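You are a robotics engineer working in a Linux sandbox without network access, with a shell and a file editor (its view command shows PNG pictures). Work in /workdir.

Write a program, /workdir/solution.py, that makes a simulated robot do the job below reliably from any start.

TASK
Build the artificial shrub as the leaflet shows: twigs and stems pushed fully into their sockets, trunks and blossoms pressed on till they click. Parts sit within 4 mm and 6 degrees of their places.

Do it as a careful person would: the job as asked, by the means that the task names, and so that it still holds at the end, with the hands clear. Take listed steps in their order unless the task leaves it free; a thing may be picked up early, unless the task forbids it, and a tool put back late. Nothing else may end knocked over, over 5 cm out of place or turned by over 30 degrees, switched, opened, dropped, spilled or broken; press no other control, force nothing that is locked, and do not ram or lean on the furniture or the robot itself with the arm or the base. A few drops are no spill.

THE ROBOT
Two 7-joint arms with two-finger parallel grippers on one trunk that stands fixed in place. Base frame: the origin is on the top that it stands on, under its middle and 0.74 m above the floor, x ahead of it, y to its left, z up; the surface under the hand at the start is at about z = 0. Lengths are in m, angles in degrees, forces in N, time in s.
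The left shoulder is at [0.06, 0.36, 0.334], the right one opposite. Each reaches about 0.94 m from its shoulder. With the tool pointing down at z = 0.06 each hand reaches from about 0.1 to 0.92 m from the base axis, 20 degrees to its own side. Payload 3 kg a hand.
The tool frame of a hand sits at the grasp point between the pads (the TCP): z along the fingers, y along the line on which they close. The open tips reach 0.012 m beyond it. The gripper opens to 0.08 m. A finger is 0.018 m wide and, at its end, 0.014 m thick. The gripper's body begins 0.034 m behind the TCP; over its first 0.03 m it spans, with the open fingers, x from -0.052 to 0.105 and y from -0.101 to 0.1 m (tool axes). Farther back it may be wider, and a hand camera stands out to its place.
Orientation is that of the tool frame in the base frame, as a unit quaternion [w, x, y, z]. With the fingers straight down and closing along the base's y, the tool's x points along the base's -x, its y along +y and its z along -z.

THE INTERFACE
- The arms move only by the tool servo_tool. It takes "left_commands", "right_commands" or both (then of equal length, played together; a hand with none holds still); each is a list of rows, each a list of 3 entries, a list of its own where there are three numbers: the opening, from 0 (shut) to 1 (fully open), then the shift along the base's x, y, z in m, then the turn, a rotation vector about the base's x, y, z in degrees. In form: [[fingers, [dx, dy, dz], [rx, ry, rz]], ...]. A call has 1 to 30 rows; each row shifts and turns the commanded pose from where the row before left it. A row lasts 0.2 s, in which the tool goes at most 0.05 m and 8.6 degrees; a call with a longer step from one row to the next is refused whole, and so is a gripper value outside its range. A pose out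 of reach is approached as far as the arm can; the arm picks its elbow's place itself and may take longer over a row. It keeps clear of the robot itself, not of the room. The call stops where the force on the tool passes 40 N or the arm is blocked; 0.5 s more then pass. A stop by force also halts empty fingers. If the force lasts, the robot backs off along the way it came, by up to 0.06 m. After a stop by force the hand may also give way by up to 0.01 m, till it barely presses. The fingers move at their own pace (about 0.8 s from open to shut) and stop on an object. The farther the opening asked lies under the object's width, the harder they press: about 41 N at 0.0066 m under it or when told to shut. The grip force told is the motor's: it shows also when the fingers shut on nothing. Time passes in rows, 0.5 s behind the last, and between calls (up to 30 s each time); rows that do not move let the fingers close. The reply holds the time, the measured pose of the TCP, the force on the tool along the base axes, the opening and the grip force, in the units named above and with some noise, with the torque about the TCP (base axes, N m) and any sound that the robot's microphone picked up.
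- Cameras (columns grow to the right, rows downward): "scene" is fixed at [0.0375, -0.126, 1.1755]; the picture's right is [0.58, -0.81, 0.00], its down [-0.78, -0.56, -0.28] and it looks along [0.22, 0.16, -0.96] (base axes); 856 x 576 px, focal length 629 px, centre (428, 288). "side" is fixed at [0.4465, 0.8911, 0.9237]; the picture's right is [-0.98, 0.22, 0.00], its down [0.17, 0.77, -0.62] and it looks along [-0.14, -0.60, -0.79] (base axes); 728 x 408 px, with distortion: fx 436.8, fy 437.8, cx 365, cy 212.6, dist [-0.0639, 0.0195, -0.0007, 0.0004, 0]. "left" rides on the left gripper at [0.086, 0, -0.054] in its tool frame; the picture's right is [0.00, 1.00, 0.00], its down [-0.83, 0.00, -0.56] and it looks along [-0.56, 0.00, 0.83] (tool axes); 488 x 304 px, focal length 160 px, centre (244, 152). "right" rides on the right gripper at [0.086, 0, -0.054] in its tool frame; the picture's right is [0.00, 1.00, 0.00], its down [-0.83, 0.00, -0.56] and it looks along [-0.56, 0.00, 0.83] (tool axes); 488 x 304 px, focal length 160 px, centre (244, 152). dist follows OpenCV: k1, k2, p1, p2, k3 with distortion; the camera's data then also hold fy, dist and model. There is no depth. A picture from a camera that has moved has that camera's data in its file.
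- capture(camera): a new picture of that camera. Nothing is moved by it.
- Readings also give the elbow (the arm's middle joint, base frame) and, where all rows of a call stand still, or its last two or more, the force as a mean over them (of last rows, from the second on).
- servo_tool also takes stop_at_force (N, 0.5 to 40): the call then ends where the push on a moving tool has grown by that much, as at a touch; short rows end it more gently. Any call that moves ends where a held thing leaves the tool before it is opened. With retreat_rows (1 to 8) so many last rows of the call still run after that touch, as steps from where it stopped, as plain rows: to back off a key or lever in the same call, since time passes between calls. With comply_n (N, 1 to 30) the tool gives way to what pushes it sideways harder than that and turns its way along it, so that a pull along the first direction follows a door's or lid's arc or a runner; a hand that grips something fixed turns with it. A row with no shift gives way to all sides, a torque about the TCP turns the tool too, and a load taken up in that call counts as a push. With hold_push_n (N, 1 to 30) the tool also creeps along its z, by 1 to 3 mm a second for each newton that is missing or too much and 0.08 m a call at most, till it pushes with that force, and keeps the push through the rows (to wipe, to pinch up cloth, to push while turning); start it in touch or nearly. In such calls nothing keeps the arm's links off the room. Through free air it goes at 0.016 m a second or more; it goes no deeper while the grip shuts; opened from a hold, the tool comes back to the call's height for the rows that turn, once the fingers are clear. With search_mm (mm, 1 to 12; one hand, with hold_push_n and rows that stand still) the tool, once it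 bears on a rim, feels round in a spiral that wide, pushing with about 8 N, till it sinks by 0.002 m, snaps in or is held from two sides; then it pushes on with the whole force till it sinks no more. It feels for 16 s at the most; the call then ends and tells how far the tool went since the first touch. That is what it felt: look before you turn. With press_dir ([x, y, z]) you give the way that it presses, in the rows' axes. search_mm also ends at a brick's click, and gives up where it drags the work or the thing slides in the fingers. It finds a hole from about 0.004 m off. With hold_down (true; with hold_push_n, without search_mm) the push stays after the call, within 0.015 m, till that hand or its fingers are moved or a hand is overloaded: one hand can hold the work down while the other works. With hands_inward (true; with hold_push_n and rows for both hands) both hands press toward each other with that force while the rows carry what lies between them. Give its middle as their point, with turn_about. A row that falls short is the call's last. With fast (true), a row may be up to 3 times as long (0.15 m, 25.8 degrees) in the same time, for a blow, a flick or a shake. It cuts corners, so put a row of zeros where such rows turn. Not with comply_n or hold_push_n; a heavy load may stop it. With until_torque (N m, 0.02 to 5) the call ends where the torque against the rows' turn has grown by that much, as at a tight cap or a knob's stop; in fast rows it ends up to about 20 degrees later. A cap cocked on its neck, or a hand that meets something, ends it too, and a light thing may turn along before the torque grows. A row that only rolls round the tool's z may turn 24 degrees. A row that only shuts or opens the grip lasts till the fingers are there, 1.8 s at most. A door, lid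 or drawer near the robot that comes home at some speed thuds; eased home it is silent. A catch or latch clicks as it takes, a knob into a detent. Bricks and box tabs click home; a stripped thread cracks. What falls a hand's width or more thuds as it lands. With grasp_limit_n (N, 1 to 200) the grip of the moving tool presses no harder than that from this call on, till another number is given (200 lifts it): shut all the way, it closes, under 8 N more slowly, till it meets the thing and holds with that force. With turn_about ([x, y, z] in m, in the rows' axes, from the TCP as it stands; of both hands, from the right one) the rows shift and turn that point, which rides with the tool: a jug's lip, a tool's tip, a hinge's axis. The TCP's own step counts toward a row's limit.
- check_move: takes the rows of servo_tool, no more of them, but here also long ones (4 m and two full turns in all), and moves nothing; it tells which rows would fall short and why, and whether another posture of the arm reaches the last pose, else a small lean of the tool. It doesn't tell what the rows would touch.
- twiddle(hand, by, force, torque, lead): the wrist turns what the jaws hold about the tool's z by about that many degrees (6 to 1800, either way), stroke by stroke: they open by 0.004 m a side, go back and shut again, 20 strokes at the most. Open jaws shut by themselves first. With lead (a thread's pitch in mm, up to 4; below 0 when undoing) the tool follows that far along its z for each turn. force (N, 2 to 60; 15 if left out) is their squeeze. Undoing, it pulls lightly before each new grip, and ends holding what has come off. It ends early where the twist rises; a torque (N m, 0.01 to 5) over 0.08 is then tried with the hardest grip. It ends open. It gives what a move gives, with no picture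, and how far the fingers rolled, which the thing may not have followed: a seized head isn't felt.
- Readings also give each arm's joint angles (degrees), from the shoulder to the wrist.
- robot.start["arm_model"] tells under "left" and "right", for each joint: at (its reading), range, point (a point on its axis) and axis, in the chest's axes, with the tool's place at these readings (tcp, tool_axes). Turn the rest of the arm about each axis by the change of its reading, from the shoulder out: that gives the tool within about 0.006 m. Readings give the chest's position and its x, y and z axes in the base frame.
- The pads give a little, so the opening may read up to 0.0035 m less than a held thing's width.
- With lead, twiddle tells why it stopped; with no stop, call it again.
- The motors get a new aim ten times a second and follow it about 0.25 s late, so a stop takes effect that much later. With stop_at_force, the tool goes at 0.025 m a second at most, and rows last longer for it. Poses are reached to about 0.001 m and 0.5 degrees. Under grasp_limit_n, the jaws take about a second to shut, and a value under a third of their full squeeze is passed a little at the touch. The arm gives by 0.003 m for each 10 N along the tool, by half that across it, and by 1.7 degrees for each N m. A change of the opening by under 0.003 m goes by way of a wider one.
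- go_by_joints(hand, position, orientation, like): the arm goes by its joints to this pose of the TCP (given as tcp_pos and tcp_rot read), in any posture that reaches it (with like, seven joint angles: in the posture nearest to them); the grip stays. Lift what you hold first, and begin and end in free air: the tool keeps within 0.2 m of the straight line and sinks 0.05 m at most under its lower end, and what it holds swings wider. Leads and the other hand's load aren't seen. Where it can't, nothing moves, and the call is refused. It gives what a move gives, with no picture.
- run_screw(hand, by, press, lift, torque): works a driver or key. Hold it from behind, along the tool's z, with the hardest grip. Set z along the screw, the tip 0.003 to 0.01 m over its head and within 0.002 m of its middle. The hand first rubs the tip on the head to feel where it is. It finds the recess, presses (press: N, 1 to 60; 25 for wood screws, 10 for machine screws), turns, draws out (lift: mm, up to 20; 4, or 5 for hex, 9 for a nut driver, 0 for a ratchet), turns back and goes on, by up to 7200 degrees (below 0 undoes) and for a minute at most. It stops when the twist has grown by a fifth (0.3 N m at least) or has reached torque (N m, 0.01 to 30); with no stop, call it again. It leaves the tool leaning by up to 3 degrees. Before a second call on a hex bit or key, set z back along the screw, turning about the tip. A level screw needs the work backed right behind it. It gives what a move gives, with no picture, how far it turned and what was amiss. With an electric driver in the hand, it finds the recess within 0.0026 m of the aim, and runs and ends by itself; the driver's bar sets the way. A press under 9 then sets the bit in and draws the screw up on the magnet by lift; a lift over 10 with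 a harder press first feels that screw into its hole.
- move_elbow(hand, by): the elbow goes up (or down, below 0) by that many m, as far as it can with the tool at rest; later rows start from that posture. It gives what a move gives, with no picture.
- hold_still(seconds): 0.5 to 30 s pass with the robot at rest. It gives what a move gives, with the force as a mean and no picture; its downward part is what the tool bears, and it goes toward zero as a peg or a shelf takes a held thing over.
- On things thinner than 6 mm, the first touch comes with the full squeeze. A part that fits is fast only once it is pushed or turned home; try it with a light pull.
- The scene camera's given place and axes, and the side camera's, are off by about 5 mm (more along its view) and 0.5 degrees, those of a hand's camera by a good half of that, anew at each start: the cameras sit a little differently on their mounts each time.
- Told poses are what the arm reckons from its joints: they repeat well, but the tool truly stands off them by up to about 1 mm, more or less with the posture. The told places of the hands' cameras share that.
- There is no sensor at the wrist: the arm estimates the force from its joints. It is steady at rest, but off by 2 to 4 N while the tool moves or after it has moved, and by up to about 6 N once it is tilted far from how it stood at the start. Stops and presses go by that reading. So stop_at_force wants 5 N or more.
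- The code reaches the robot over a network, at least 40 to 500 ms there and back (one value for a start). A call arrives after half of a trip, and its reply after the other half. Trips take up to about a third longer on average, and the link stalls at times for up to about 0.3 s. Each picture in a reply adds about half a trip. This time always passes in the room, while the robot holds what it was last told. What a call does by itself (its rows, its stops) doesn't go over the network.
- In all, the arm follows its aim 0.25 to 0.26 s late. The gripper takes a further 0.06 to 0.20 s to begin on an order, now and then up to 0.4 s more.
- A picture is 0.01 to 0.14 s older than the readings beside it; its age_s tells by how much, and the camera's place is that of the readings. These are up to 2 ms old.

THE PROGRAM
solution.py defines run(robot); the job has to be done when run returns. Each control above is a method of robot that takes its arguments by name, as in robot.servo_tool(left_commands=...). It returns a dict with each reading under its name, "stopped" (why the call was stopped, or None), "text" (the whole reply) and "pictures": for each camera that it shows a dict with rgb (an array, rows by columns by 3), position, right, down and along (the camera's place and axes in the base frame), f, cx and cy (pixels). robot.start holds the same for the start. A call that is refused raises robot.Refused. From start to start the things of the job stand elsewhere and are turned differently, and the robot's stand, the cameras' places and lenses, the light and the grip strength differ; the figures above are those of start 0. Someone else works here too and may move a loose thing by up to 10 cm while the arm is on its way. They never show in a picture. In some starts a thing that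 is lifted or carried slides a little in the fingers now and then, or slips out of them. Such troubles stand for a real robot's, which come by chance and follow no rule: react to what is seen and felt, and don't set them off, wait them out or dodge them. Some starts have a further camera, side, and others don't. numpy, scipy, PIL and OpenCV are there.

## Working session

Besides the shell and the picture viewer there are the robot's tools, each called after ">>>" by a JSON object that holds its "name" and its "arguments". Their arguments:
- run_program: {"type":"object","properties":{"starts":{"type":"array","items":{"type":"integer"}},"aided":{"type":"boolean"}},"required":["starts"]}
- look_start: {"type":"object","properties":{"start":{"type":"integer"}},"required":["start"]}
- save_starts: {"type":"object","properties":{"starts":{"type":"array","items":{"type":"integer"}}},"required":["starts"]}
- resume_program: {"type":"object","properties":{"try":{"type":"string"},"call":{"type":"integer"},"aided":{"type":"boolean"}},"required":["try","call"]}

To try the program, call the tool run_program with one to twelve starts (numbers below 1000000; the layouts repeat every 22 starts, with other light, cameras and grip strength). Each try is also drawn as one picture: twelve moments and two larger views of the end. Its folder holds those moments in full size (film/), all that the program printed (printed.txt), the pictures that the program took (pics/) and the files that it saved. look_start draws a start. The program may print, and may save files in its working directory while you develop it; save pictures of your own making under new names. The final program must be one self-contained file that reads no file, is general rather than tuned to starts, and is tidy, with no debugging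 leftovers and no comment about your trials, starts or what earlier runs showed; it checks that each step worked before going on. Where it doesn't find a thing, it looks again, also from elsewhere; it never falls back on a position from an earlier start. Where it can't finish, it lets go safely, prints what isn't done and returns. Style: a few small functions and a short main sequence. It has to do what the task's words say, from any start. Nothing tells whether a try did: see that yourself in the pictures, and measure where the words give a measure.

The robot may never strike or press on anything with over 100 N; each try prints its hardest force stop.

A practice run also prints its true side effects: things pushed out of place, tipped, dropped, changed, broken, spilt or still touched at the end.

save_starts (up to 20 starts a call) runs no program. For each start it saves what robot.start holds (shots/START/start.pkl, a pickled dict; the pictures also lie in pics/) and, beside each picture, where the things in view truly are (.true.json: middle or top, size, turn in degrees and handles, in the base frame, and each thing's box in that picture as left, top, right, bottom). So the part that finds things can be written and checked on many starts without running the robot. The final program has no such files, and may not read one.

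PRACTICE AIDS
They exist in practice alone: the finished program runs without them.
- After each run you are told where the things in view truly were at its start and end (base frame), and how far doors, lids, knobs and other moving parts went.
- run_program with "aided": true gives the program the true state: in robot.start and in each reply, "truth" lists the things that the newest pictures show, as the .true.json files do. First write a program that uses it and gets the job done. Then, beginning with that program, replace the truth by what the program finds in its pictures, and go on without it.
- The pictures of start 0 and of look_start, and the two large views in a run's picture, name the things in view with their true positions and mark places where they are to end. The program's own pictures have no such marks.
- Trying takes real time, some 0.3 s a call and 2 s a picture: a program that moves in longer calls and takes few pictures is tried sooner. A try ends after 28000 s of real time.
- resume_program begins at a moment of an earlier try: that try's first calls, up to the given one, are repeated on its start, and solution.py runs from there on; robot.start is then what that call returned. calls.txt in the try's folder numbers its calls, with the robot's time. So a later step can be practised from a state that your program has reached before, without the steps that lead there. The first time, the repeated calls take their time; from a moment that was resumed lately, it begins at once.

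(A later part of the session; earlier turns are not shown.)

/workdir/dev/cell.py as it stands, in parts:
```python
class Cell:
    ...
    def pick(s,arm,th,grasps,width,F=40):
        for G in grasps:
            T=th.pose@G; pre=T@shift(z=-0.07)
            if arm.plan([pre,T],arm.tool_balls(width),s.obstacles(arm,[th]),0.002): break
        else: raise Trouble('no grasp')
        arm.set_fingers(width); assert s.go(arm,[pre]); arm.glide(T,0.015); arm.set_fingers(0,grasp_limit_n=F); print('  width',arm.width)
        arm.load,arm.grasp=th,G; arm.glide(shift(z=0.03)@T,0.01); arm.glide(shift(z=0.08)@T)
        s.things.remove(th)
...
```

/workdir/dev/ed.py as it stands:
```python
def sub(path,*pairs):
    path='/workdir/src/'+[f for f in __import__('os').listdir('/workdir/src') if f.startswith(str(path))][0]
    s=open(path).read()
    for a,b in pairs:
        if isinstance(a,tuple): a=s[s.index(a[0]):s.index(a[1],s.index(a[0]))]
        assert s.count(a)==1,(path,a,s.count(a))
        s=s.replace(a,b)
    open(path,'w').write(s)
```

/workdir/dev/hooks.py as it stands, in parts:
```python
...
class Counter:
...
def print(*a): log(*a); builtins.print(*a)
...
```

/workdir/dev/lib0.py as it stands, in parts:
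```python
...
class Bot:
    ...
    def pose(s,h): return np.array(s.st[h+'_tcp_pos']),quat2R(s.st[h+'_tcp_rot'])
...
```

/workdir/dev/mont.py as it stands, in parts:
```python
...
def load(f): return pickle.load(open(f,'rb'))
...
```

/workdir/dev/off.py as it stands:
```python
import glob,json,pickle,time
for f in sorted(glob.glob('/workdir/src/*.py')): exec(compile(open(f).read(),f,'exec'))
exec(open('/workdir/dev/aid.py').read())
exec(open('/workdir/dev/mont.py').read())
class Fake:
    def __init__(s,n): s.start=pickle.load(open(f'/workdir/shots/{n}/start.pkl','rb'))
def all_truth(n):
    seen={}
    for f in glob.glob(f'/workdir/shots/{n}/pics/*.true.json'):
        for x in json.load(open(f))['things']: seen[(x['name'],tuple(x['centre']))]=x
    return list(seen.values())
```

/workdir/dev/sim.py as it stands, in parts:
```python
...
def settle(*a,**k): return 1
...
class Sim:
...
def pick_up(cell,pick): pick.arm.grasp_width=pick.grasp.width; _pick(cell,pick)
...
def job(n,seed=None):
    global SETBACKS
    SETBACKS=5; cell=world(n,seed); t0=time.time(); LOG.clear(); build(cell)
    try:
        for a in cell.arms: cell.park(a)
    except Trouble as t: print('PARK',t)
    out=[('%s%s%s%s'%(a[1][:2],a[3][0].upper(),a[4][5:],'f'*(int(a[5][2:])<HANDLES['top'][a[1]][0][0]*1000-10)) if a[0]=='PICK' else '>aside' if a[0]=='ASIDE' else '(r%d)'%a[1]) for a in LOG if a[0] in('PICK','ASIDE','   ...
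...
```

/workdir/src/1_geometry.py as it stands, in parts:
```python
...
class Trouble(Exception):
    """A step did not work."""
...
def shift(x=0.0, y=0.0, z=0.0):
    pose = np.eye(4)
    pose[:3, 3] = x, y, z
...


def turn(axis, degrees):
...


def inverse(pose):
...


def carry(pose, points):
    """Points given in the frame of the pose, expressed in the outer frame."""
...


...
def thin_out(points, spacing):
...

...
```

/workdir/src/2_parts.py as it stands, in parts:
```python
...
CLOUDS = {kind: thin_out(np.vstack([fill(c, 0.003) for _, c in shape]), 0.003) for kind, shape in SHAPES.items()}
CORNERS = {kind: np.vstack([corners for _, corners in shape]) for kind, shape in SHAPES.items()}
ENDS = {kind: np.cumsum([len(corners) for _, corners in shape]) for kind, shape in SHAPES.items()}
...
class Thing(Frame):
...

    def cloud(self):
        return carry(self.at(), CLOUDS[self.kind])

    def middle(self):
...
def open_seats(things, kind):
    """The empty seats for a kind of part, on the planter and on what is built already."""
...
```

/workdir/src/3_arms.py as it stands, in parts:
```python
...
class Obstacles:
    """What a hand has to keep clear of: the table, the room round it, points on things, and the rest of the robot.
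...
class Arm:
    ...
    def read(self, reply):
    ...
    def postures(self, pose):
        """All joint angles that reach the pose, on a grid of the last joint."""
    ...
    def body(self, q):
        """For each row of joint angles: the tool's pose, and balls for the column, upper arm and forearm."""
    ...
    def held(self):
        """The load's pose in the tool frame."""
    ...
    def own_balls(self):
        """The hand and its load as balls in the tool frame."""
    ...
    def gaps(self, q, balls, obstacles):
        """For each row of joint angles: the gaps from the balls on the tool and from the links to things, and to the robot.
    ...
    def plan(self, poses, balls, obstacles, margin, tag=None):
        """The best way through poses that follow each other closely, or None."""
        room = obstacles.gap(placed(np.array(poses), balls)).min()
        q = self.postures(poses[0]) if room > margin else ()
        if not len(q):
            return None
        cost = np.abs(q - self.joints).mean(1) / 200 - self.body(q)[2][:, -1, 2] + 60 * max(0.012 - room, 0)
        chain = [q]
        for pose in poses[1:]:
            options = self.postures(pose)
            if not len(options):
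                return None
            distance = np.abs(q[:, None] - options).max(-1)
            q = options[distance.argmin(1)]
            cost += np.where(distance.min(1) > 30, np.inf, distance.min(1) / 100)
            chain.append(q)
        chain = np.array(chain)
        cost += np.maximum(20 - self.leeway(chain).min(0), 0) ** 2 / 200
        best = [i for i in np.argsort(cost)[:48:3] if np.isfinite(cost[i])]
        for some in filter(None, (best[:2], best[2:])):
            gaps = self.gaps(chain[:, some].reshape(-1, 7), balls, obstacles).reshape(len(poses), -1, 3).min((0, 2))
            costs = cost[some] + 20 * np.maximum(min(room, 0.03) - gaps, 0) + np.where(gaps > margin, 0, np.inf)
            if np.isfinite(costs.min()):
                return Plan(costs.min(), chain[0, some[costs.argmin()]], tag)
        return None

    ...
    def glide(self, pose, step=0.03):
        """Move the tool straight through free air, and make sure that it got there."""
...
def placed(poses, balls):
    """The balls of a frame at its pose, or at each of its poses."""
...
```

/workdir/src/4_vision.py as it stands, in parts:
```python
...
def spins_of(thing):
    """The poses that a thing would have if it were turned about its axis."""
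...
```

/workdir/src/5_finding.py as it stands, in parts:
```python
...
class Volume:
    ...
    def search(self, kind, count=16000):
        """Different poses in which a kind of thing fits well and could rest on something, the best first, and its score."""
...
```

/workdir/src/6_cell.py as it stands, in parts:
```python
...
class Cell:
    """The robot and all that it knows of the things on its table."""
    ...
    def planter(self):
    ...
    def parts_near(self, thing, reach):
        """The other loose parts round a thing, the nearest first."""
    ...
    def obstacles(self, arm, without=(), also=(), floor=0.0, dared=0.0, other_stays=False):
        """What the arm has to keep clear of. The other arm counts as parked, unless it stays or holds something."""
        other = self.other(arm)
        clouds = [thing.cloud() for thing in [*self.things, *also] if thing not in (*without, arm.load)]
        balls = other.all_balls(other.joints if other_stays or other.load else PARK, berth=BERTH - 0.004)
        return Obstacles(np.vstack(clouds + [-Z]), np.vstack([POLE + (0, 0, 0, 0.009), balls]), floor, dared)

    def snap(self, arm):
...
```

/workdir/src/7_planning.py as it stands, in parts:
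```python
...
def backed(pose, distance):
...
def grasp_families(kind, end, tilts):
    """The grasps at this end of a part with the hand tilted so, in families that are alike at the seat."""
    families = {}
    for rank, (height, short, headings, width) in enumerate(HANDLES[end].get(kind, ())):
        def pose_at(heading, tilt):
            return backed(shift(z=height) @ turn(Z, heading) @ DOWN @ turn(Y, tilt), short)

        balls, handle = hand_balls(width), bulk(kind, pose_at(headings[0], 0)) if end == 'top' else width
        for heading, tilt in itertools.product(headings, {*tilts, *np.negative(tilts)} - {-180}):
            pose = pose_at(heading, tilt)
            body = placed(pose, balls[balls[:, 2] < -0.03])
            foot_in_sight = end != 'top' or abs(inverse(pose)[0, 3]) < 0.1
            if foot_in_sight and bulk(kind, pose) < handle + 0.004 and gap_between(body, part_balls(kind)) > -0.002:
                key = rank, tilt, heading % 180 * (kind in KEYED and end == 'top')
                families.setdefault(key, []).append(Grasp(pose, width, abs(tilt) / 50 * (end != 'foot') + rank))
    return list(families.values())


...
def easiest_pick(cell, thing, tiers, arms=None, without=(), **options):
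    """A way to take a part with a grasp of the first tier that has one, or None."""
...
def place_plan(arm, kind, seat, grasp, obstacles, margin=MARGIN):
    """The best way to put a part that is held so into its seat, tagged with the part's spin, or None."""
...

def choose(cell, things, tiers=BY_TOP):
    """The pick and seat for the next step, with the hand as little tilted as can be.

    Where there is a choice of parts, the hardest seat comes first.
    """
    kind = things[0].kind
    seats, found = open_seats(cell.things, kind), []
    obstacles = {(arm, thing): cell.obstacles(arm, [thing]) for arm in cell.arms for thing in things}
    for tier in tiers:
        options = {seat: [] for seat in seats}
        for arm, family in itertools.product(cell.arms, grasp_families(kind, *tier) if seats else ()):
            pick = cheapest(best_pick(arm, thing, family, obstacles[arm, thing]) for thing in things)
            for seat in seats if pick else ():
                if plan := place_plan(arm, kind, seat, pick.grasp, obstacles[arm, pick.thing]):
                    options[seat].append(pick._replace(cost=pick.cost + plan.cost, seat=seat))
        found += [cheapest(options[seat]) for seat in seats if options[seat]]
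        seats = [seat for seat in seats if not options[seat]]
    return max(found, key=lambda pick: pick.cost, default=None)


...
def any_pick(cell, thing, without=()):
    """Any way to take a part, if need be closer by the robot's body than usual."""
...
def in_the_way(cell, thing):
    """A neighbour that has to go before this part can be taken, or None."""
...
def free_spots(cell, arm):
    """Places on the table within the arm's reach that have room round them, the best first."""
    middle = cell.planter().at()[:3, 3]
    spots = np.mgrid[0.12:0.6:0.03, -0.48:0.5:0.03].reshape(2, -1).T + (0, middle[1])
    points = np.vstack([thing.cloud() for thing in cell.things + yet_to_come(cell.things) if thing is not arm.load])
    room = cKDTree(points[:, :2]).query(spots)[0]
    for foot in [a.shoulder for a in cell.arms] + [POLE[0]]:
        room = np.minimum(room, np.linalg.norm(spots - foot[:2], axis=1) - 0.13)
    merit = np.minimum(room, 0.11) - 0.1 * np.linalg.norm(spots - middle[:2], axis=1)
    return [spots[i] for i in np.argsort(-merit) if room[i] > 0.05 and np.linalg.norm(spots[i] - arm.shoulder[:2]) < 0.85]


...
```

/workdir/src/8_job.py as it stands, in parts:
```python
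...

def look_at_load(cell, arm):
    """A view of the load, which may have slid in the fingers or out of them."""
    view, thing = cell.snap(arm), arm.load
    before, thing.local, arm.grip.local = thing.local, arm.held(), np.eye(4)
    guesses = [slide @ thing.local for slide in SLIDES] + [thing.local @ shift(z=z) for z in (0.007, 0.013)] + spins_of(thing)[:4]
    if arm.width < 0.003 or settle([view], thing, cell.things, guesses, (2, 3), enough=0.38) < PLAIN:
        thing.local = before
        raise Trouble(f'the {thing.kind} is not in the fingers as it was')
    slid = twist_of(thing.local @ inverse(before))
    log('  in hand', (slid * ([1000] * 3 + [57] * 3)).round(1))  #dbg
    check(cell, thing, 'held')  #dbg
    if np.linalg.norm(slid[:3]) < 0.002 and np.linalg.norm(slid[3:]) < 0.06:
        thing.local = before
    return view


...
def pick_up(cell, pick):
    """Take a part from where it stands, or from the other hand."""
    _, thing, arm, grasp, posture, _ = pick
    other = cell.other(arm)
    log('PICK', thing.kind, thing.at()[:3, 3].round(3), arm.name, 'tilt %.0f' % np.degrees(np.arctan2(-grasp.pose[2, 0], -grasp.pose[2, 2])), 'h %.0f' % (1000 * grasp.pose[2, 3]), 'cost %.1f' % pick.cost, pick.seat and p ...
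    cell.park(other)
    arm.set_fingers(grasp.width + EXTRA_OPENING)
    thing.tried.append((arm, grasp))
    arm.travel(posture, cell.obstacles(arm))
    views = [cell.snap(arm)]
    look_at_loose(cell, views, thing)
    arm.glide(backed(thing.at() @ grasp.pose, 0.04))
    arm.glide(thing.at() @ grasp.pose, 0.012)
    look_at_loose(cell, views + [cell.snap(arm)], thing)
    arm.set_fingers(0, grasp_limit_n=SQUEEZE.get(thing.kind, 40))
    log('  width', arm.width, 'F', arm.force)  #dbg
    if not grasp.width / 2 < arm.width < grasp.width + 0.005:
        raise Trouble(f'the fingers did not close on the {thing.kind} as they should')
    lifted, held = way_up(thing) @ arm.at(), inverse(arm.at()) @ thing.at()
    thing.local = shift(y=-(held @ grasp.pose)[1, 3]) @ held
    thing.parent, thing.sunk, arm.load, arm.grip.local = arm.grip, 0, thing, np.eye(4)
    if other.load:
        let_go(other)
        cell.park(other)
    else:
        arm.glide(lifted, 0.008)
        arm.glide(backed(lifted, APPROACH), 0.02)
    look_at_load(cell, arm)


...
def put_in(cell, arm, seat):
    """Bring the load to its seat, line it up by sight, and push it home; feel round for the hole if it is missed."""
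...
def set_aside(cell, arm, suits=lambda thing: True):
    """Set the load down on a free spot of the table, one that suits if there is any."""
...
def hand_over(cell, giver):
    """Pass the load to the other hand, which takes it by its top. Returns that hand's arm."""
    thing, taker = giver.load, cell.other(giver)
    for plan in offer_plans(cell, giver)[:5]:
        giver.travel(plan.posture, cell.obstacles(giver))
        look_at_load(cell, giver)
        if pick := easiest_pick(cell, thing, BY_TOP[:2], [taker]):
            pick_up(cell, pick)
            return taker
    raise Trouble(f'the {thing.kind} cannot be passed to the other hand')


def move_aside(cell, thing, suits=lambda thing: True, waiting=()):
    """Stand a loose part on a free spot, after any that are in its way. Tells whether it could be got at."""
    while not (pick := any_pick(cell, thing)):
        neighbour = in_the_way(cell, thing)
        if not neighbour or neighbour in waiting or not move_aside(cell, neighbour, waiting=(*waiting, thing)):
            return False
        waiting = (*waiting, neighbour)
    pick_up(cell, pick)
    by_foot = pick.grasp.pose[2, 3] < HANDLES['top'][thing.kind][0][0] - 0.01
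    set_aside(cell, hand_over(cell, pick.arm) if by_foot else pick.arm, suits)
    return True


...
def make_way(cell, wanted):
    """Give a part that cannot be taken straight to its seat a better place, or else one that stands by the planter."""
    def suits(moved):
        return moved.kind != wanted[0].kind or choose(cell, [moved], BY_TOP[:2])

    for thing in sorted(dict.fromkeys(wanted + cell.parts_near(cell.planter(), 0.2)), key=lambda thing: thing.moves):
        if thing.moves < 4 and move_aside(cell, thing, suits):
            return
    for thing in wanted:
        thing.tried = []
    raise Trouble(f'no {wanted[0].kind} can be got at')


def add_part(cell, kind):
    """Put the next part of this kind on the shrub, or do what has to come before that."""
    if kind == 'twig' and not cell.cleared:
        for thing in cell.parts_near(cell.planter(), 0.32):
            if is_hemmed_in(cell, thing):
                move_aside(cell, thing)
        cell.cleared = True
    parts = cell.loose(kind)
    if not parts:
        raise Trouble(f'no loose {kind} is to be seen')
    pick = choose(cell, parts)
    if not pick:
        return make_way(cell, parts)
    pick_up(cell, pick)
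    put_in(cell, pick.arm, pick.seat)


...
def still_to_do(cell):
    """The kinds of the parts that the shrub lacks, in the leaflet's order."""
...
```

View /workdir/tmp/a.png

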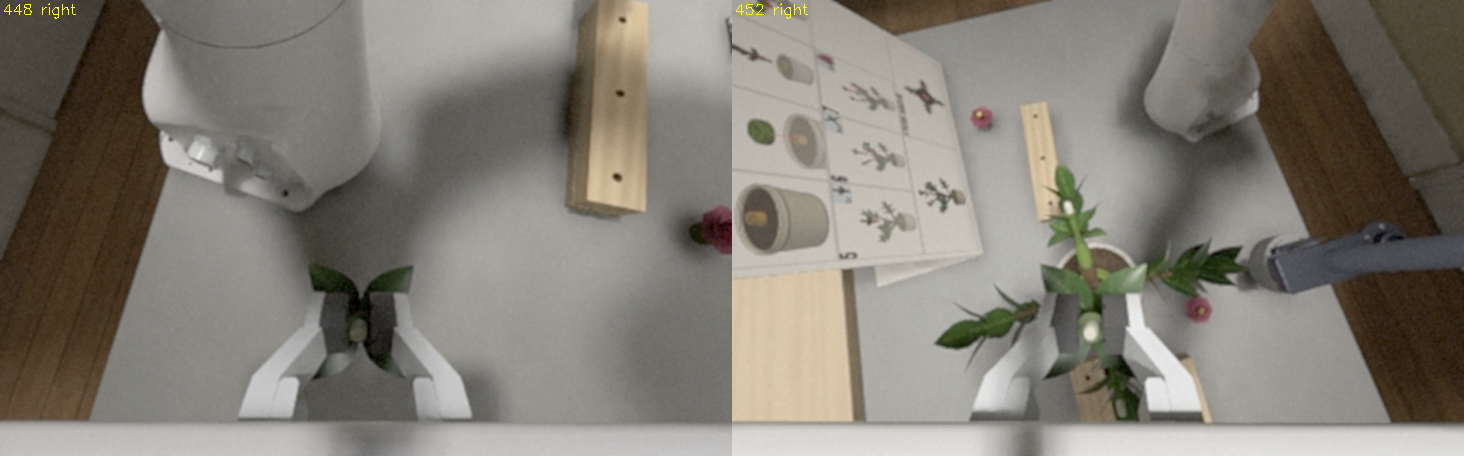

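```bash
cd /workdir; cat > dev/st1.py <<'E'
import glob,re,collections,sys
S=collections.defaultdict(list)
for f in sorted(sum([glob.glob('/workdir/runs/%s_*/log.txt'%r) for r in sys.argv[1:]],[])):
    cur=None
    for l in open(f):
        m=re.search(r'PICK (\w+) .* tilt (-?\d+) h (\d+) cost \S+ (.*)',l)
        if m: cur=None if m[4].startswith('None') else [0,'']; S[m[1],int(m[2])].append(cur) if cur else 0
        elif cur and 'ended at' in l: cur[0]+=1
        elif cur and 'Setback' in l: cur[1]='X' if 'not where' not in l else 'm'; cur=None
        elif 'CHECKPOINT' in l: cur=None
for k in sorted(S): print(k,dict(sorted(collections.Counter('%d%s'%tuple(c) for c in S[k]).items())))
E
python3 dev/st1.py 036 037 039 044
```

```text
('blossom', -45) {'0X': 9, '1': 2}
('blossom', -30) {'1': 7, '2': 1}
('blossom', -15) {'0m': 3, '1': 31, '2': 2, '3': 5}
('blossom', 0) {'0m': 2, '1': 33}
('blossom', 15) {'0X': 6, '1': 29, '13X': 1}
('blossom', 30) {'1': 7, '3': 1}
('lower', -60) {'0X': 1, '1': 1}
('lower', -45) {'1': 2}
('lower', -30) {'1': 3, '2': 1}
('lower', -15) {'1': 4, '2': 2}
('lower', 0) {'0m': 1, '1': 16}
('lower', 15) {'1': 9}
('lower', 30) {'1': 2, '3': 1}
('lower', 45) {'3': 1}
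('lower', 60) {'0X': 1}
('ring', -15) {'0m': 1, '1': 19, '1X': 1}
('ring', 0) {'1': 14}
('ring', 15) {'1': 6}
('ring', 30) {'1': 2}
('stem', -45) {'0X': 1, '1': 2}
('stem', -30) {'1': 4}
('stem', -15) {'0m': 1, '1': 34, '3': 1}
('stem', 0) {'0m': 1, '1': 52}
('stem', 15) {'0X': 1, '0m': 1, '1': 23}
('stem', 30) {'1': 2, '3': 1}
('stem', 45) {'1': 1}
('twig', -45) {'0X': 2}
('twig', -30) {'1': 3}
('twig', -15) {'1': 72}
('twig', 0) {'0X': 1, '0m': 2, '1': 46}
('twig', 15) {'1': 42}
('twig', 30) {'1': 1}
('twig', 45) {'0X': 1, '1': 2}
('twig', 60) {'1': 1}
('upper', -15) {'0X': 1, '0m': 4, '1': 11}
('upper', 0) {'1': 19}
('upper', 15) {'1': 8}
('upper', 30) {'1': 2}
```

```bash
cd /workdir; cat dev/sim.py; cat dev/drop0.py; cat dev/x1.py; cat dev/sb.sh
```

```text
# kinematic stand-in: python3 dev/sim.py [-v] [-r seed] layouts...
exec(open('/workdir/dev/off.py').read())
import sys,traceback
L=load('/workdir/dev/layouts.pkl'); LOG=[]; VERB='-v' in sys.argv
def log(*a):
    LOG.append(a)
    if VERB and not str(a[0]).startswith(('    push','  measured','  in hand','  seated','  shrub','  ended','  width')): print('%4.0f'%(time.time()-T0),*a,flush=True)
def check(*a,**k): pass
checkpoint=check
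def settle(*a,**k): return 1
fit=settle
class Sim:
    Refused=KeyError
    def __init__(s,n): s.start=Fake(n).start; s.hops=0; s.worst=1; s.path=0
    def reply(s,arm,q,text=''):
        T=arm.body(q)[0][0]; n=arm.name; w=arm.opening*.08 if arm.opening else arm.grasp_width
        return {n+'_tcp_pos':T[:3,3],n+'_tcp_rot':np.roll(Rotation.from_matrix(T[:3,:3]).as_quat(),1),n+'_joint angles':q,n+'_grip_width':w,n+'_contact_force':0*Z,'stopped':None,'text':text}
    def go_by_joints(s,hand,position,orientation,like):
        arm=s.cell.arms[hand=='right']; s.hops+=1; s.path+=joint_distance(arm.joints,np.array(like)); return s.reply(arm,np.array(like))
    def servo_tool(s,**k):
        arm=s.cell.arms['right_commands' in k]; q=arm.joints.copy()
        for _ in range(25):
            T=arm.body(np.vstack([q,q+np.eye(7)*.1]))[0]; f=lambda a,b:np.r_[(b-a)[:3,3],np.radians(rotation_between(a,b))*.3]
            e=f(T[0],arm.aim)
            if np.abs(e).max()<1e-5: break
            J=np.array([f(T[0],t) for t in T[1:]]).T/.1; d=J.T@np.linalg.solve(J@J.T+1e-8*np.eye(6),e); q=np.clip(q+d*min(1,8/np.abs(d).max()),arm.low-[0,0,0,0,0,35,0],arm.high)
        return s.reply(arm,q)
def press_home(arm,seat):
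    arm.servo(-seat.at()[:3,2]*(inverse(seat.at())@arm.load.at())[2,3]); return True
_pick=pick_up
def pick_up(cell,pick): pick.arm.grasp_width=pick.grasp.width; _pick(cell,pick)
Cell.snap=lambda s,a:None
Cell.survey=lambda s:None
LYING=[]
def rests(kind):
    from scipy.spatial import ConvexHull
    h=ConvexHull(CORNERS[kind]); c=CLOUDS[kind].mean(0); out=[]
    for tri,eq in zip(h.points[h.simplices],h.equations):
        p=c-eq[:3]*(c@eq[:3]+eq[3]); w=np.linalg.lstsq(np.vstack([tri.T,np.ones(3)]),np.r_[p,1],rcond=None)[0]
        if w.min()>-.02 and eq[2]>-.95:
            T=np.eye(4); T[:3,:3]=Rotation.align_vectors([-Z],[eq[:3]])[0].as_matrix(); m=carry(T,CORNERS[kind]); out.append(shift(*-carry(T,c)[:2],-m[:,2].min())@T)
    if kind=='blossom': out+=[shift(z=.028)@DOWN]*len(out)
    return out
def topple(cell,g):
    for kind in LYING:
        t=cell.loose(kind)[g.integers(len(cell.loose(kind)))]; tree=cKDTree(np.vstack([o.cloud() for o in cell.things if o is not t])[:,:2]); R=rests(kind); c=t.local[:2,3]
        for i in range(500):
            p=c+g.normal(0,.03+i/2000,2); t.local=shift(*p)@turn(Z,g.uniform(0,360))@R[g.integers(len(R))]
            if tree.query(t.cloud()[:,:2])[0].min()>.01 and .08<p[0]<.6 and min(np.linalg.norm(p-c) for c in((.04,.36),(.04,-.36),(-.03,0)))>.16: break
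def world(n,seed=None):
    r=Sim(n); cell=r.cell=Cell(r); cell.things=[Thing(k,p.copy()) for k,p in L[n]]
    for a in cell.arms: a.joints=PARK.copy(); a.aim=a.pose=a.body(PARK)[0][0]
    cell.things=[t for i,t in enumerate(cell.things) if sum(o.kind==t.kind for o in cell.things[:i])<STOCK[t.kind]]
    p=cell.all('planter')[0]; p.local=shift(*p.local[:2,3])@turn(Z,-90)
    if seed:
        g=np.random.default_rng(seed*100+n)
        for t in cell.loose(*PARTS):
            if abs(t.local[2,3])>.004 or t.local[2,2]<.99: continue
            tree=cKDTree(np.vstack([o.cloud() for o in cell.things if o is not t])[:,:2]); old=t.local
            for _ in range(50):
                t.local=shift(*g.uniform(-.07,.07,2))@old@turn(Z,g.uniform(0,360)); p=t.local[:2,3]
                if tree.query(t.cloud()[:,:2])[0].min()>.025 and .04<p[0]<.6 and min(np.linalg.norm(p-c) for c in((.04,.36),(.04,-.36),(-.03,0)))>.13: break
            else: t.local=old
    topple(cell,np.random.default_rng((seed or 0)*100+n))
    return cell
def job(n,seed=None):
    global SETBACKS
    SETBACKS=5; cell=world(n,seed); t0=time.time(); LOG.clear(); build(cell)
    try:
        for a in cell.arms: cell.park(a)
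    except Trouble as t: print('PARK',t)
    out=[('%s%s%s%s'%(a[1][:2],a[3][0].upper(),a[4][5:],'f'*(int(a[5][2:])<HANDLES['top'][a[1]][0][0]*1000-10)) if a[0]=='PICK' else '>aside' if a[0]=='ASIDE' else '(r%d)'%a[1]) for a in LOG if a[0] in('PICK','ASIDE','  route')]
    print(n,'FAIL' if still_to_do(cell) else 'ok','%.0fs hops %d path %.0f'%(time.time()-t0,cell.robot.hops,cell.robot.path),*out,flush=True)
if __name__=='__main__':
    args=[a for a in sys.argv[1:] if a!='-v']; seed=None
    if args[0]=='-r': seed=int(args[1]); args=args[2:]
    if args[0]=='-l': LYING[:]=args[1].split(','); args=args[2:]
    for n in args: job(int(n),seed)
# dataset: drop one part of each kind, then survey
def run(robot):
    cell=restore(robot); cell.survey(); g=np.random.default_rng(int(1e4*abs(cell.arms[0].camera.local[1,3])*100))
    for kind in PARTS+('twig','blossom'):
        try:
            ts=cell.loose(kind); pick=ts and easiest_pick(cell,ts[g.integers(len(ts))],BY_TOP[:3])
            if not pick: continue
            pick_up(cell,pick); arm=pick.arm; ob=cell.obstacles(arm)
            for _ in range(60):
                T=shift(g.uniform(.2,.5),cell.all('planter')[0].local[1,3]+g.uniform(-.4,.4),g.uniform(.12,.3))@turn(Z,g.uniform(0,360))@turn(Y,g.uniform(0,50))@inverse(arm.held())
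                p=arm.plan([T],arm.own_balls(),ob,.03)
                if p: break
            arm.travel(p.posture,ob); t=arm.load; log('DROP',kind,t.at()[:3,3]); arm.set_fingers(.08); cell.things.remove(t); arm.load=None
            arm.glide(shift(z=.1)@arm.at())
        except Trouble as t: print(t); empty_hands(cell)
    for _ in range(2):
        cell.fly_over()
# experiment: twig handles, standing and lying
def trial(cell,t,tiers,n=[0]):
    try:
        pick=easiest_pick(cell,t,tiers)
        if not pick: return log('RESULT none',tiers)
        pick_up(cell,pick); w=pick.arm.width; set_aside(cell,pick.arm); log('RESULT',tiers,'tilt %.0f'%np.degrees(np.arctan2(-pick.grasp.pose[2,0],-pick.grasp.pose[2,2])),w,'stands',t.stands())
    except Trouble as e:
        log('RESULT',tiers,'TROUBLE',e); empty_hands(cell); cell.survey()
def run(robot):
    cell=restore(robot); cell.look_round=lambda *a:cell.views[:4]; cell.survey(); g=np.random.default_rng(int(1e4*abs(cell.arms[0].camera.local[1,3])*100))
    for tier in [('askew',(0,)),('askew',(30,)),('askew',(45,)),('askew',(60,)),('askew',(75,)),('top',(30,)),('top',(45,))]:
        ts=[t for t in cell.loose('twig') if t.stands()]
        if ts: trial(cell,ts[g.integers(len(ts))],[tier])
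    for t in [t for t in cell.loose('twig') if t.stands()][:3]:
        try:
            pick=easiest_pick(cell,t,BY_TOP[:1])
            if not pick: continue
            pick_up(cell,pick); arm=pick.arm; ob=cell.obstacles(arm)
            for _ in range(100):
                T=shift(g.uniform(.2,.45),cell.planter().local[1,3]+g.uniform(-.4,.4),.02)@turn(Z,g.uniform(0,360))@turn(Y,g.uniform(15,30))@inverse(arm.held())
                p=arm.plan([T,backed(T,.06)],arm.own_balls(),ob,.015)
                if p: break
            arm.travel(p.posture,ob); log('DROP'); let_go(arm); cell.things.remove(t); arm.glide(shift(z=.1)@arm.at())
        except Trouble as e: print(e); empty_hands(cell)
    cell.survey()
    for _ in range(4):
        ts=[t for t in cell.loose('twig') if not t.stands()]
        if ts: trial(cell,ts[g.integers(len(ts))],[('askew',(0,15,30,45,60)),('askew',(75,90))][::int(g.choice([-1,1]))])
#!/bin/bash
# show context of setbacks: run [before] [after]
grep -v "  seat \|    push" runs/$1/log.txt | grep -m${4:-3} -B${2:-12} -A${3:-3} "Setback" | cut -c1-220
```

```bash
cd /workdir; cat > dev/st2.py <<'E'
import glob,re,collections,sys
for f in sorted(sum([glob.glob('/workdir/runs/%s_*/log.txt'%r) for r in sys.argv[2:]],[])):
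    L=open(f).read().split('\n')
    for i,l in enumerate(L):
        if 'ASIDE '+sys.argv[1] in l:
            p=[x for x in L[:i] if 'PICK' in x][-2:]; h=[x for x in L[:i] if 'in hand' in x][-1]; w=[x for x in L[:i] if 'width' in x][-1]
            nx=[x for x in L[i+1:i+8] if 'settle' in x][:1]
            print(f[14:-8],l.split()[1],re.search(r'(left|right) tilt.* h \d+',p[-1])[0],'HO' if len(p)>1 and float(re.search(r'\[(.*?)\]',p[-1])[1].split()[2])>.2 else '',w.split()[3],h.split('in hand')[1],nx and nx[0].split(sys.argv[1])[1][:22])
E
python3 dev/st2.py stem 032 036 037 039 042 044
```

```text
036_start46 #138 left tilt 15 h 81  0.0095  [ 0.9  0.2 -1.2  0.3 -0.7 -0.1]  [0.8]
036_start47 #300 left tilt 0 h 81  0.0098  [ 1.2  0.  -1.2  0.2 -0.  -0.3]  [0.85]
037_start26 #505 left tilt 0 h 81 HO 0.0096  [ 0.   0.1 -0.1 -0.2  0.2  0.1]  [0.75]
037_start44 #180 right tilt 0 h 81  0.0098  [ 0.2  0.  -0.3  0.3 -0.1  0. ]  [0.83]
037_start52 #179 right tilt 0 h 81  0.0096  [ 0.1  0.1 -0.2  0.5 -0.2 -0.2]  [0.67]
037_start55 #128 left tilt 0 h 81  0.0097  [ 0.5 -0.1 -0.5 -0.2  0.1 -0.3]  [0.85]
037_start57 #193 left tilt 0 h 81  0.0097  [ 0.6 -0.  -0.6  0.1  0.2 -0.2]  [0.83]
037_start59 #166 left tilt 0 h 81  0.0096  [ 0.2 -0.  -0.3 -0.3  0.   0.2]  [0.79]
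039_start61 #409 left tilt 15 h 86  0.0096  [-0.1 -0.4  0.1 -0.6  0.6 -0.8]  [0.86]
039_start61 #436 left tilt 15 h 81  0.0096  [-0.2 -0.5 -0.2 -1.   0.1  0.3]  [0.83]
039_start64 #191 left tilt 15 h 81  0.0099  [ 0.5  0.1 -0.5  0.2 -0.2 -0.3]  [0.81]
039_start66 #235 right tilt 0 h 81  0.0095  [-0.3  0.2  0.1 -0.5 -0.1 -0.3]  [0.74]
039_start74 #131 left tilt 0 h 81  0.0097  [-0.1 -0.2 -0.1 -0.3  0.2  0.1]  [0.89]
039_start79 #199 left tilt 0 h 81  0.0096  [ 0.2 -0.  -0.4 -0.2  0.1 -0.5]  [0.84]
039_start81 #179 left tilt 0 h 81  0.0095  [ 0.  -0.   0.4  0.7  0.1  0.4]  [0.8]
044_start65 #579 left tilt 15 h 81  0.0097  [ 0.4  0.  -0.3 -0.5 -0.2  0.1]  [0.]
044_start68 #157 left tilt 15 h 81  0.0098  [ 0.  -0.2 -0.1 -0.1 -0.2 -0.2]  [0.]
044_start68 #232 left tilt 0 h 81 HO 0.0098  [-0.1 -0.  -0.  -0.4 -0.1 -0.4]  [0.7]
044_start68 #256 left tilt 30 h 85  0.0099  [-1.8 -0.4  1.2 -1.2  1.1 -0.2]  [0.03]
044_start75 #453 right tilt -45 h 81  0.0096  [ 0.7  0.2 -0.2 -0.  -0.1  0. ]  [0.67]
044_start77 #136 right tilt 0 h 81  0.0095  [ 0.7  0.2 -0.7  0.1 -0.1 -0.3]  [0.83]
```

```bash
cd /workdir; export OMP_NUM_THREADS=1 OPENBLAS_NUM_THREADS=1; cat > tmp/e.py <<'E'
exec(open('/workdir/dev/ed.py').read())
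sub(2,("CORNERS = {kind","""# Parts that are easily knocked over are given more room.
PADDED = {kind: thin_out(np.vstack([CLOUDS[kind] + 0.005 * way for way in (X, Y, Z, -X, -Y)]), 0.003) for kind in KEYED + LEAFY}
CORNERS = {kind"""),
("""    def cloud(self):
        return carry(self.at(), CLOUDS[self.kind])
""","""    def cloud(self, padded=False):
        return carry(self.at(), (PADDED if padded and self.kind in PADDED and not self.parent else CLOUDS)[self.kind])
"""))
sub(3,("""        q = self.postures(poses[0]) if room > margin else ()
""","""        if room > margin and len(poses) > 1:
            room = min(room, obstacles.gap(placed(np.linspace(poses[:-1], poses[1:], 5)[1:-1], balls)).min())
        q = self.postures(poses[0]) if room > margin else ()
"""))
sub(6,("clouds = [thing.cloud() for thing in [*self.things, *also] if thing not in (*without, arm.load)]",
"clouds = [thing.cloud(padded=not dared) for thing in self.things if thing not in (*without, arm.load)]\n        clouds += [thing.cloud() for thing in also]"))
sub(7,("""                families.setdefault(key, []).append(Grasp(pose, width, abs(tilt) / 50 * (end != 'foot') + rank))
""","""                hidden = max(np.sin(np.radians(tilt + 32)) * (-1 if end == 'foot' else 1) - 0.75, 0)
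                families.setdefault(key, []).append(Grasp(pose, width, abs(tilt) / 50 * (end != 'foot') + 10 * hidden + rank))
"""),
("""    merit = np.minimum(room, 0.11) - 0.1 * np.linalg.norm(spots - middle[:2], axis=1)
""","""    merit = np.minimum(room, 0.11) - 0.1 * np.linalg.norm(spots - middle[:2], axis=1) - 0.2 * np.maximum(0.3 - spots[:, 0], 0)
"""),
("def choose(cell,","""def seat_for(cell, arm):
    \"\"\"The hardest of the open seats that the load can be brought to as it is held, or None.\"\"\"
    grasp, obstacles = Grasp(inverse(arm.held()), arm.width, 0), cell.obstacles(arm)
    plans = {seat: place_plan(arm, arm.load.kind, seat, grasp, obstacles) for seat in open_seats(cell.things, arm.load.kind)}
    return max(filter(plans.get, plans), key=lambda seat: plans[seat].cost, default=None)


def choose(cell,"""))
sub(8,(("def look_at_load","    slid ="),'''def look_at_load(cell, arm, may_hide=False):
    """A view of the load, which may have slid in the fingers or out of them."""
    view, thing = cell.snap(arm), arm.load
    before, thing.local, arm.grip.local = thing.local, arm.held(), np.eye(4)
    guesses = [slide @ thing.local for slide in SLIDES] + [thing.local @ shift(z=z) for z in (0.007, 0.013)] + spins_of(thing)[:4]
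    if arm.width < 0.003 or settle([view], thing, cell.things, guesses, (2, 3), enough=0.38) < PLAIN:
        thing.local = before
        if arm.width < 0.003 or not may_hide:
            raise Trouble(f'the {thing.kind} is not in the fingers as it was')
'''),
("""        arm.glide(backed(lifted, APPROACH), 0.02)
    look_at_load(cell, arm)
""","""        arm.glide(backed(lifted, APPROACH), 0.02)
    look_at_load(cell, arm, may_hide=not pick.seat)
"""),
("        look_at_load(cell, giver)\n","        look_at_load(cell, giver, may_hide=True)\n"),
(("def move_aside","# ----"),'''def move_on(cell, thing, suits=lambda thing: True, waiting=()):
    """Take a loose part, after any that are in its way, and stand it on a free spot. Tells whether it could be got at.

    A part that has to change hands on the way goes straight to its seat if it is its turn.
    """
    while not (pick := any_pick(cell, thing)):
        neighbour = in_the_way(cell, thing)
        if not neighbour or neighbour in waiting or not move_on(cell, neighbour, waiting=(*waiting, thing)):
            return False
        waiting = (*waiting, neighbour)
    pick_up(cell, pick)
    by_foot = pick.grasp.pose[2, 3] < HANDLES['top'][thing.kind][0][0] - 0.01
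    arm = hand_over(cell, pick.arm) if by_foot else pick.arm
    if by_foot and thing.kind == still_to_do(cell)[0] and (seat := seat_for(cell, arm)):
        put_in(cell, arm, seat)
    else:
        set_aside(cell, arm, suits)
    return True


'''),
("""    for thing in sorted(dict.fromkeys(wanted + cell.parts_near(cell.planter(), 0.2)), key=lambda thing: thing.moves):
        if thing.moves < 4 and move_aside(cell, thing, suits):
""","""    near = cell.parts_near(cell.planter(), 0.2) * any(easiest_pick(cell, thing, BY_TOP) is not None for thing in wanted)
    for thing in sorted(dict.fromkeys(wanted + near), key=lambda thing: thing.moves):
        if thing.moves < 5 and move_on(cell, thing, suits):
"""),
("                move_aside(cell, thing)","                move_on(cell, thing)"))
E
python3 tmp/e.py; grep -n "move_aside" src/* dev/*.py | cut -c1-100 | head; (python3 dev/sim.py 0 2 4 6 8 10 12 14 16 18 20 > tmp/s0.txt 2>&1 & python3 dev/sim.py 1 3 5 7 9 11 13 15 17 19 21 > tmp/s1.txt 2>&1; wait); cat tmp/s0.txt tmp/s1.txt | cut -c1-220
```

```text
Still running in the background as job /tmp/bash_jobs.1000/3d1360a5b0b7 (pid 25758).
```

```bash
cd /workdir; cat /tmp/bash_jobs.1000/3d1360a5b0b7/stdout /tmp/bash_jobs.1000/3d1360a5b0b7/stderr | cut -c1-220
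```

```text
0 ok 51s hops 121 path 52 riR-15 loL45 >aside loR0 stR0 >aside twR15 >aside twR15 twL-15 twL0 twL-15 upR0 (r83) stL-15 stL0 stL0 blL-15 blR15 (r69) blL30
2 ok 61s hops 132 path 58 riR15 (r132) loR15 twR0 >aside stL15 >aside stL30 >aside twR-15 twR0 twL0 twR15 (r85) upL-15 (r86) (r72) stR-15 stR0 stL0 blR-15 blL0 (r94) blR-15
4 ok 58s hops 118 path 51 riL15 (r83) (r95) loR0 twR0 >aside blL0 >aside twR-15 twR15 twL-15 twR15 upR-15 stR-15 stR0 stL-15 blL0 blR0 blR-45
6 ok 58s hops 126 path 64 riR-15 loR-15 (r73) blL0 >aside blL15 >aside (r193) twR-15 twL0 twR0 (r81) twR0 upR-15 stR-15 stR-15 stR15 (r64) blR-15 blL0 blR-15
8 ok 54s hops 115 path 54 riR-15 loL-45 stL0 >aside blR0 >aside twR0 >aside twL-15 twR0 twL15 (r90) twL15 upR0 stL-15 stL0 stL0 blL15 blL0 blL30
10 ok 55s hops 111 path 48 riL15 loR0 twL-15 twL0 twR15 twR0 upR15 (r63) stR0 stL0 stL15 blR0 blL15 blR-15 (r591) (r108)
12 ok 68s hops 122 path 57 riR-15 loR-15 >aside (r113) loR0 blL0 >aside (r140) blL0 >aside twR-15 twR0 twL-15 twL60 >aside twR0 upR0 stL0 stL-15 (r70) stL15 blL0 blR0 blL0
Setback: there is no free way for the left arm.
14 ok 96s hops 130 path 54 riR0 (r107) loR30 twR0 >aside twL-15 twL-15 twR-15 twL60 >aside twL0 upR0 stR0 stL0 stL15 blL-15 blR-15 blL15 (r1520) >aside (r1163) blL0
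16 ok 67s hops 120 path 55 riL0 loR0 blL0 >aside twR0 >aside twR-15 twR0 twL-15 twR0 upR0 stL-15 stR-15 stR30 blR-15 blL30 blR-45 >aside (r102) blL0
18 ok 56s hops 118 path 55 riL15 loR-15 twR0 >aside upR0 >aside twL-15 twL15 (r74) twR-15 twL-15 upL0 stR15 stL0 stR15 (r168) (r123) blR0 blL15 blL30
20 ok 49s hops 106 path 52 riR-15 loR-90f loL0 blL15 >aside (r123) stL15 >aside twR-15 twR0 twL0 twR0 (r65) upR15 stR15 stR0 stR-15 blR-15 blR0 blR-15
1 ok 47s hops 113 path 52 riR-15 loR0 twR0 >aside twL-15 twR15 twL0 twL30 upR15 (r180) (r115) stL-15 stR0 stL15 blR15 blL0 blL0
3 ok 60s hops 127 path 55 riR-15 loR15 >aside loR0 upR0 >aside blL0 >aside stL0 >aside twR-15 twR15 twL-15 twR0 upL0 stL15 stR15 stL15 (r165) blL0 blR15 (r76) blR-15
5 ok 61s hops 120 path 57 riL0 loR15 upR0 >aside twL-15 twL0 twR15 (r94) twL-15 upL0 stR15 stL0 stL0 blR0 blL15 blL15
7 ok 56s hops 124 path 60 riR0 loL-120f loR0 twR0 >aside twR0 >aside twL-15 twR0 (r134) twL0 twL15 upL30 stL-15 stL0 stR0 blL-15 blR0 (r95) (r132) blL30
9 ok 60s hops 128 path 59 riL0 loR15 twR0 >aside twR0 >aside blL0 >aside twR-15 (r75) twR15 twL-15 twL0 upR0 stL-15 stL0 stR45 blL15 (r75) blR0 blR0
11 ok 54s hops 92 path 44 riL15 loL30 stR0 >aside twR0 >aside twR15 twL-15 twL0 twL0 upL-15 stL-15 stL0 stL0 blL-15 blL15 blL15
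13 ok 65s hops 144 path 66 riL15 (r129) loL-30 upR0 >aside twR0 >aside twR0 >aside stL0 >aside twL0 twL-15 twL15 twL0 upR0 stR15 stL0 stL-15 blR-15 blL-15 (r65) blL15 (r62)
15 ok 57s hops 117 path 47 riR-15 loL0 blL-15 >aside twL0 >aside stL0 >aside blL15 >aside twR-15 twL0 (r63) twR0 (r67) twR0 upR-15 stR-15 stR0 stR30 blR-15 blR0 blR30
17 ok 52s hops 96 path 50 riL-15 loR0 twL-15 twL0 twR0 (r62) twL0 (r96) upL-15 stL-15 stR0 (r117) (r91) stL0 blL15 blL15 blL30
19 ok 61s hops 119 path 54 riL15 loR-15 blR0 (r77) >aside (r95) twL-15 twL-15 twR15 twL-30 upL0 stR0 stL0 stL0 blR-15 blL0 blL0
21 ok 50s hops 124 path 59 riL0 loR-15 blL-15 >aside twL-15 twL0 twR15 twL15 upR-15 stR15 stL0 stR-15 blL-15 blL15 blR15 (r726) (r375)
```

```bash
cd /workdir; export OMP_NUM_THREADS=1 OPENBLAS_NUM_THREADS=1; mkdir -p tmp/routes; cat > dev/rt0.py <<'E'
# collect hard routes: python3 dev/rt0.py seed layouts...
__name__='x'; exec(open('/workdir/dev/sim.py').read())
_route=Arm.route; CUR=[0]
def route(s,goal,ob,effort):
    k=len(LOG); t0=time.time(); ok=False
    try: r=_route(s,goal,ob,effort); ok=True; return r
    finally:
        st=[a[1] for a in LOG[k:] if a[0]=='  route']
        if not ok or st and st[0]>120:
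            pickle.dump(dict(arm=s.name,q=s.joints,goal=goal,balls=s.own_balls(),pts=ob.tree.data,ob=(ob.balls,ob.floor,ob.dared),steps=st[0] if ok else -1,n=CUR[0],load=s.load and s.load.kind),open('/workdir/tmp/routes/r%s_%d_%d.pkl'%(sys.argv[1],CUR[0],k),'wb'))
Arm.route=route
for n in sys.argv[2:]: CUR[0]=int(n); job(int(n),int(sys.argv[1]))
E
(python3 dev/rt0.py 0 14 10 21 18 > tmp/s0.txt 2>&1 & python3 dev/rt0.py 1 14 10 21 1 3 > tmp/s1.txt 2>&1; wait); cat tmp/s0.txt tmp/s1.txt | cut -c1-220; ls tmp/routes
```

```text
Setback: there is no free way for the left arm.
Setback: there is no free way for the left arm.
Setback: there is no free way for the left arm.
14 ok 92s hops 128 path 52 riR0 loR30 twR0 >aside twL-15 twL-15 twR-15 twL60 >aside twL0 upR0 stR0 stL0 stL15 blL-15 blR-15 blL15 (r1139) >aside >aside >aside (r778) blL0
10 ok 33s hops 113 path 50 riL15 loR0 twL-15 twL0 twR15 twR0 upR15 stR15 stL0 stL15 blR-15 blL15 blR-15 (r528) (r68)
21 ok 44s hops 126 path 57 riL0 loR-15 blL-15 >aside twL-15 twL0 twR15 twL15 upR-15 stR15 stL0 stR-15 blL-15 blL15 blR15 (r271) (r403)
18 ok 54s hops 127 path 56 riL15 loR-15 twR0 >aside upR0 >aside twL-15 twL15 (r119) twR-15 (r72) twL-15 upL0 stR15 stL0 stR15 blR0 blL15 blL30
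Setback: no lower can be got at.
Setback: no lower can be got at.
Setback: no lower can be got at.
Setback: no lower can be got at.
Setback: no lower can be got at.
14 FAIL 24s hops 11 path 4 riR0 (r88)
10 ok 49s hops 115 path 51 riL0 loR0 twL-15 twL0 twR15 twR0 upR0 (r80) stL-15 stL15 stL15 blR-15 blL15 blR-15 (r914) (r200)
21 ok 37s hops 128 path 58 riL0 loR30 blL0 >aside (r100) blL0 (r68) >aside stL0 >aside twL-15 twL15 twR15 twL30 upR0 stR0 stL0 stR-15 blR15 blL0 blL0
1 ok 42s hops 114 path 50 riR0 loR0 upR0 >aside twR0 >aside twL-15 twR15 twL0 twL30 upL-15 stR-15 stL0 stL-15 blR15 (r110) blL-15 blL15
3 ok 57s hops 134 path 66 riR-15 loR-15 blL0 >aside stL0 >aside twR-15 twR0 twL-15 (r65) twR0 upR15 stL0 stR-15 stL30 (r543) (r374) blL0 blR15 blR30
r0_10_97.pkl
r0_14_105.pkl
r0_14_108.pkl
r0_14_109.pkl
r0_14_110.pkl
r0_14_111.pkl
r0_21_101.pkl
r0_21_104.pkl
r1_10_101.pkl
r1_10_98.pkl
r1_3_82.pkl
r1_3_85.pkl
```

```bash
cd /workdir; export OMP_NUM_THREADS=1 OPENBLAS_NUM_THREADS=1; cat > dev/rt1.py <<'E'
# look at hard routes
__name__='x'; exec(open('/workdir/dev/sim.py').read())
def case(f):
    d=pickle.load(open(f,'rb')); cell=Cell(Sim(d['n'])); arm=cell.arms[d['arm']=='right']; arm.joints=d['q']; arm.own_balls=lambda:d['balls']
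    return d,arm,Obstacles(d['pts'],*d['ob'])
if len(sys.argv)<2:
  for f in sorted(glob.glob('/workdir/tmp/routes/*')):
    d,arm,ob=case(f); print(f[20:],d['arm'],d['load'],d['steps'],'floor %.2f'%ob.floor)
    for q in (d['q'],d['goal']):
        T=arm.body(q)[0][0]; print('    ',q.round(),T[:3,3].round(2),'z',T[:3,2].round(1),'gaps',(arm.gaps(q,d['balls'],ob)[0]*1000).round())
E
python3 dev/rt1.py | cut -c1-200
```

```text
r0_10_97.pkl right None 528 floor 0.00
     [-80. -20.   0. 115.   0.  85.   0.] [ 0.14 -0.8   0.5 ] z [ 0. -0. -1.] gaps [ 188.  199. 1317.]
     [ -22.   69.   81.  159. -102.   77.  -47.] [ 0.16 -0.02  0.07] z [ 0.3  0.  -1. ] gaps [ 13. 212.  71.]
r0_14_105.pkl left None 1139 floor 0.00
     [-80. -20.   0. 115.   0.  85.   0.] [0.14 0.8  0.5 ] z [ 0.  0. -1.] gaps [ 188.  199. 1317.]
     [ -7. -29. 106. 169. 116.  18. -63.] [0.17 0.11 0.07] z [ 0.2 -0.2 -1. ] gaps [ 21.  70. 120.]
r0_14_108.pkl left blossom -1 floor 0.00
     [ -3. -24. 100. 170. 112.  13. -62.] [0.17 0.11 0.08] z [ 0.2 -0.2 -1. ] gaps [ 13.  87. 130.]
     [ 22. -34.  23. 150.  29.  56. -63.] [0.32 0.05 0.35] z [-0.  -0.3 -1. ] gaps [  28.  175. 1144.]
r0_14_109.pkl left blossom -1 floor 0.00
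     [ -3. -24. 100. 170. 112.  13. -62.] [0.17 0.11 0.08] z [ 0.2 -0.2 -1. ] gaps [ 13.  87. 130.]
     [  -4.   23.   21.  139.    6.   30. -139.] [0.48 0.2  0.05] z [-0.2 -0.1 -1. ] gaps [  30.   33. 1612.]
r0_14_110.pkl left blossom -1 floor 0.00
     [ -3. -24. 100. 170. 112.  13. -62.] [0.17 0.11 0.08] z [ 0.2 -0.2 -1. ] gaps [ 13.  87. 130.]
     [  -4.   23.   21.  139.    6.   30. -139.] [0.48 0.2  0.05] z [-0.2 -0.1 -1. ] gaps [  30.   33. 1612.]
r0_14_111.pkl left blossom 778 floor 0.00
     [ -3. -24. 100. 170. 112.  13. -62.] [0.17 0.11 0.08] z [ 0.2 -0.2 -1. ] gaps [ 13.  87. 130.]
     [  -4.   23.   21.  139.    6.   30. -139.] [0.48 0.2  0.05] z [-0.2 -0.1 -1. ] gaps [  30.   33. 1612.]
r0_21_101.pkl right None 271 floor 0.00
     [-80. -20.   0. 115.   0.  85.   0.] [ 0.14 -0.8   0.5 ] z [ 0. -0. -1.] gaps [ 188.  199. 1317.]
     [ -15.   31.   70.  157. -100.   30.   97.] [ 0.18 -0.01  0.07] z [ 0.2  0.2 -1. ] gaps [ 21. 195.  73.]
r0_21_104.pkl right blossom 403 floor 0.00
     [-17.  27.  73. 158. -96.  27.  95.] [ 0.18 -0.01  0.08] z [ 0.2  0.2 -1. ] gaps [ 19. 205. 131.]
     [-68.  19. 134. 131. -32.  64.  97.] [0.32 0.05 0.35] z [ 0.3 -0.1 -1. ] gaps [  28.  198. 1161.]
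r1_10_101.pkl right blossom 200 floor 0.00
     [-11.  25.  79. 158. -78.  39. -42.] [ 0.16 -0.02  0.08] z [ 0.3 -0.  -1. ] gaps [ 15. 204.  76.]
     [-37.  26. 108. 121. -35.  82. -35.] [0.32 0.05 0.35] z [ 0.1 -0.2 -1. ] gaps [  28.  230. 1066.]
r1_10_98.pkl right None 914 floor 0.00
     [-80. -20.   0. 115.   0.  85.   0.] [ 0.14 -0.8   0.5 ] z [ 0. -0. -1.] gaps [ 188.  199. 1317.]
     [ -9.  29.  75. 157. -83.  42. -39.] [ 0.16 -0.02  0.07] z [ 0.3 -0.  -1. ] gaps [ 18. 210.  28.]
r1_3_82.pkl left None 543 floor 0.00
     [-80. -20.   0. 115.   0.  85.   0.] [0.14 0.8  0.5 ] z [ 0.  0. -1.] gaps [ 188.  199. 1317.]
     [-123.  -22. -152.  131.   51.   17.  -99.] [ 0.11 -0.21  0.13] z [-0.3 -0.4 -0.9] gaps [ 34. 160. 271.]
r1_3_85.pkl left stem 374 floor 0.00
     [-123.  -20. -152.  131.   50.   18.  -98.] [ 0.11 -0.21  0.14] z [-0.3 -0.4 -0.9] gaps [ 44. 160. 233.]
     [ 96. -17. -45. 134.  22.  56. -95.] [ 0.32 -0.05  0.34] z [-0.4 -0.4 -0.9] gaps [  28.  200. 1270.]
```

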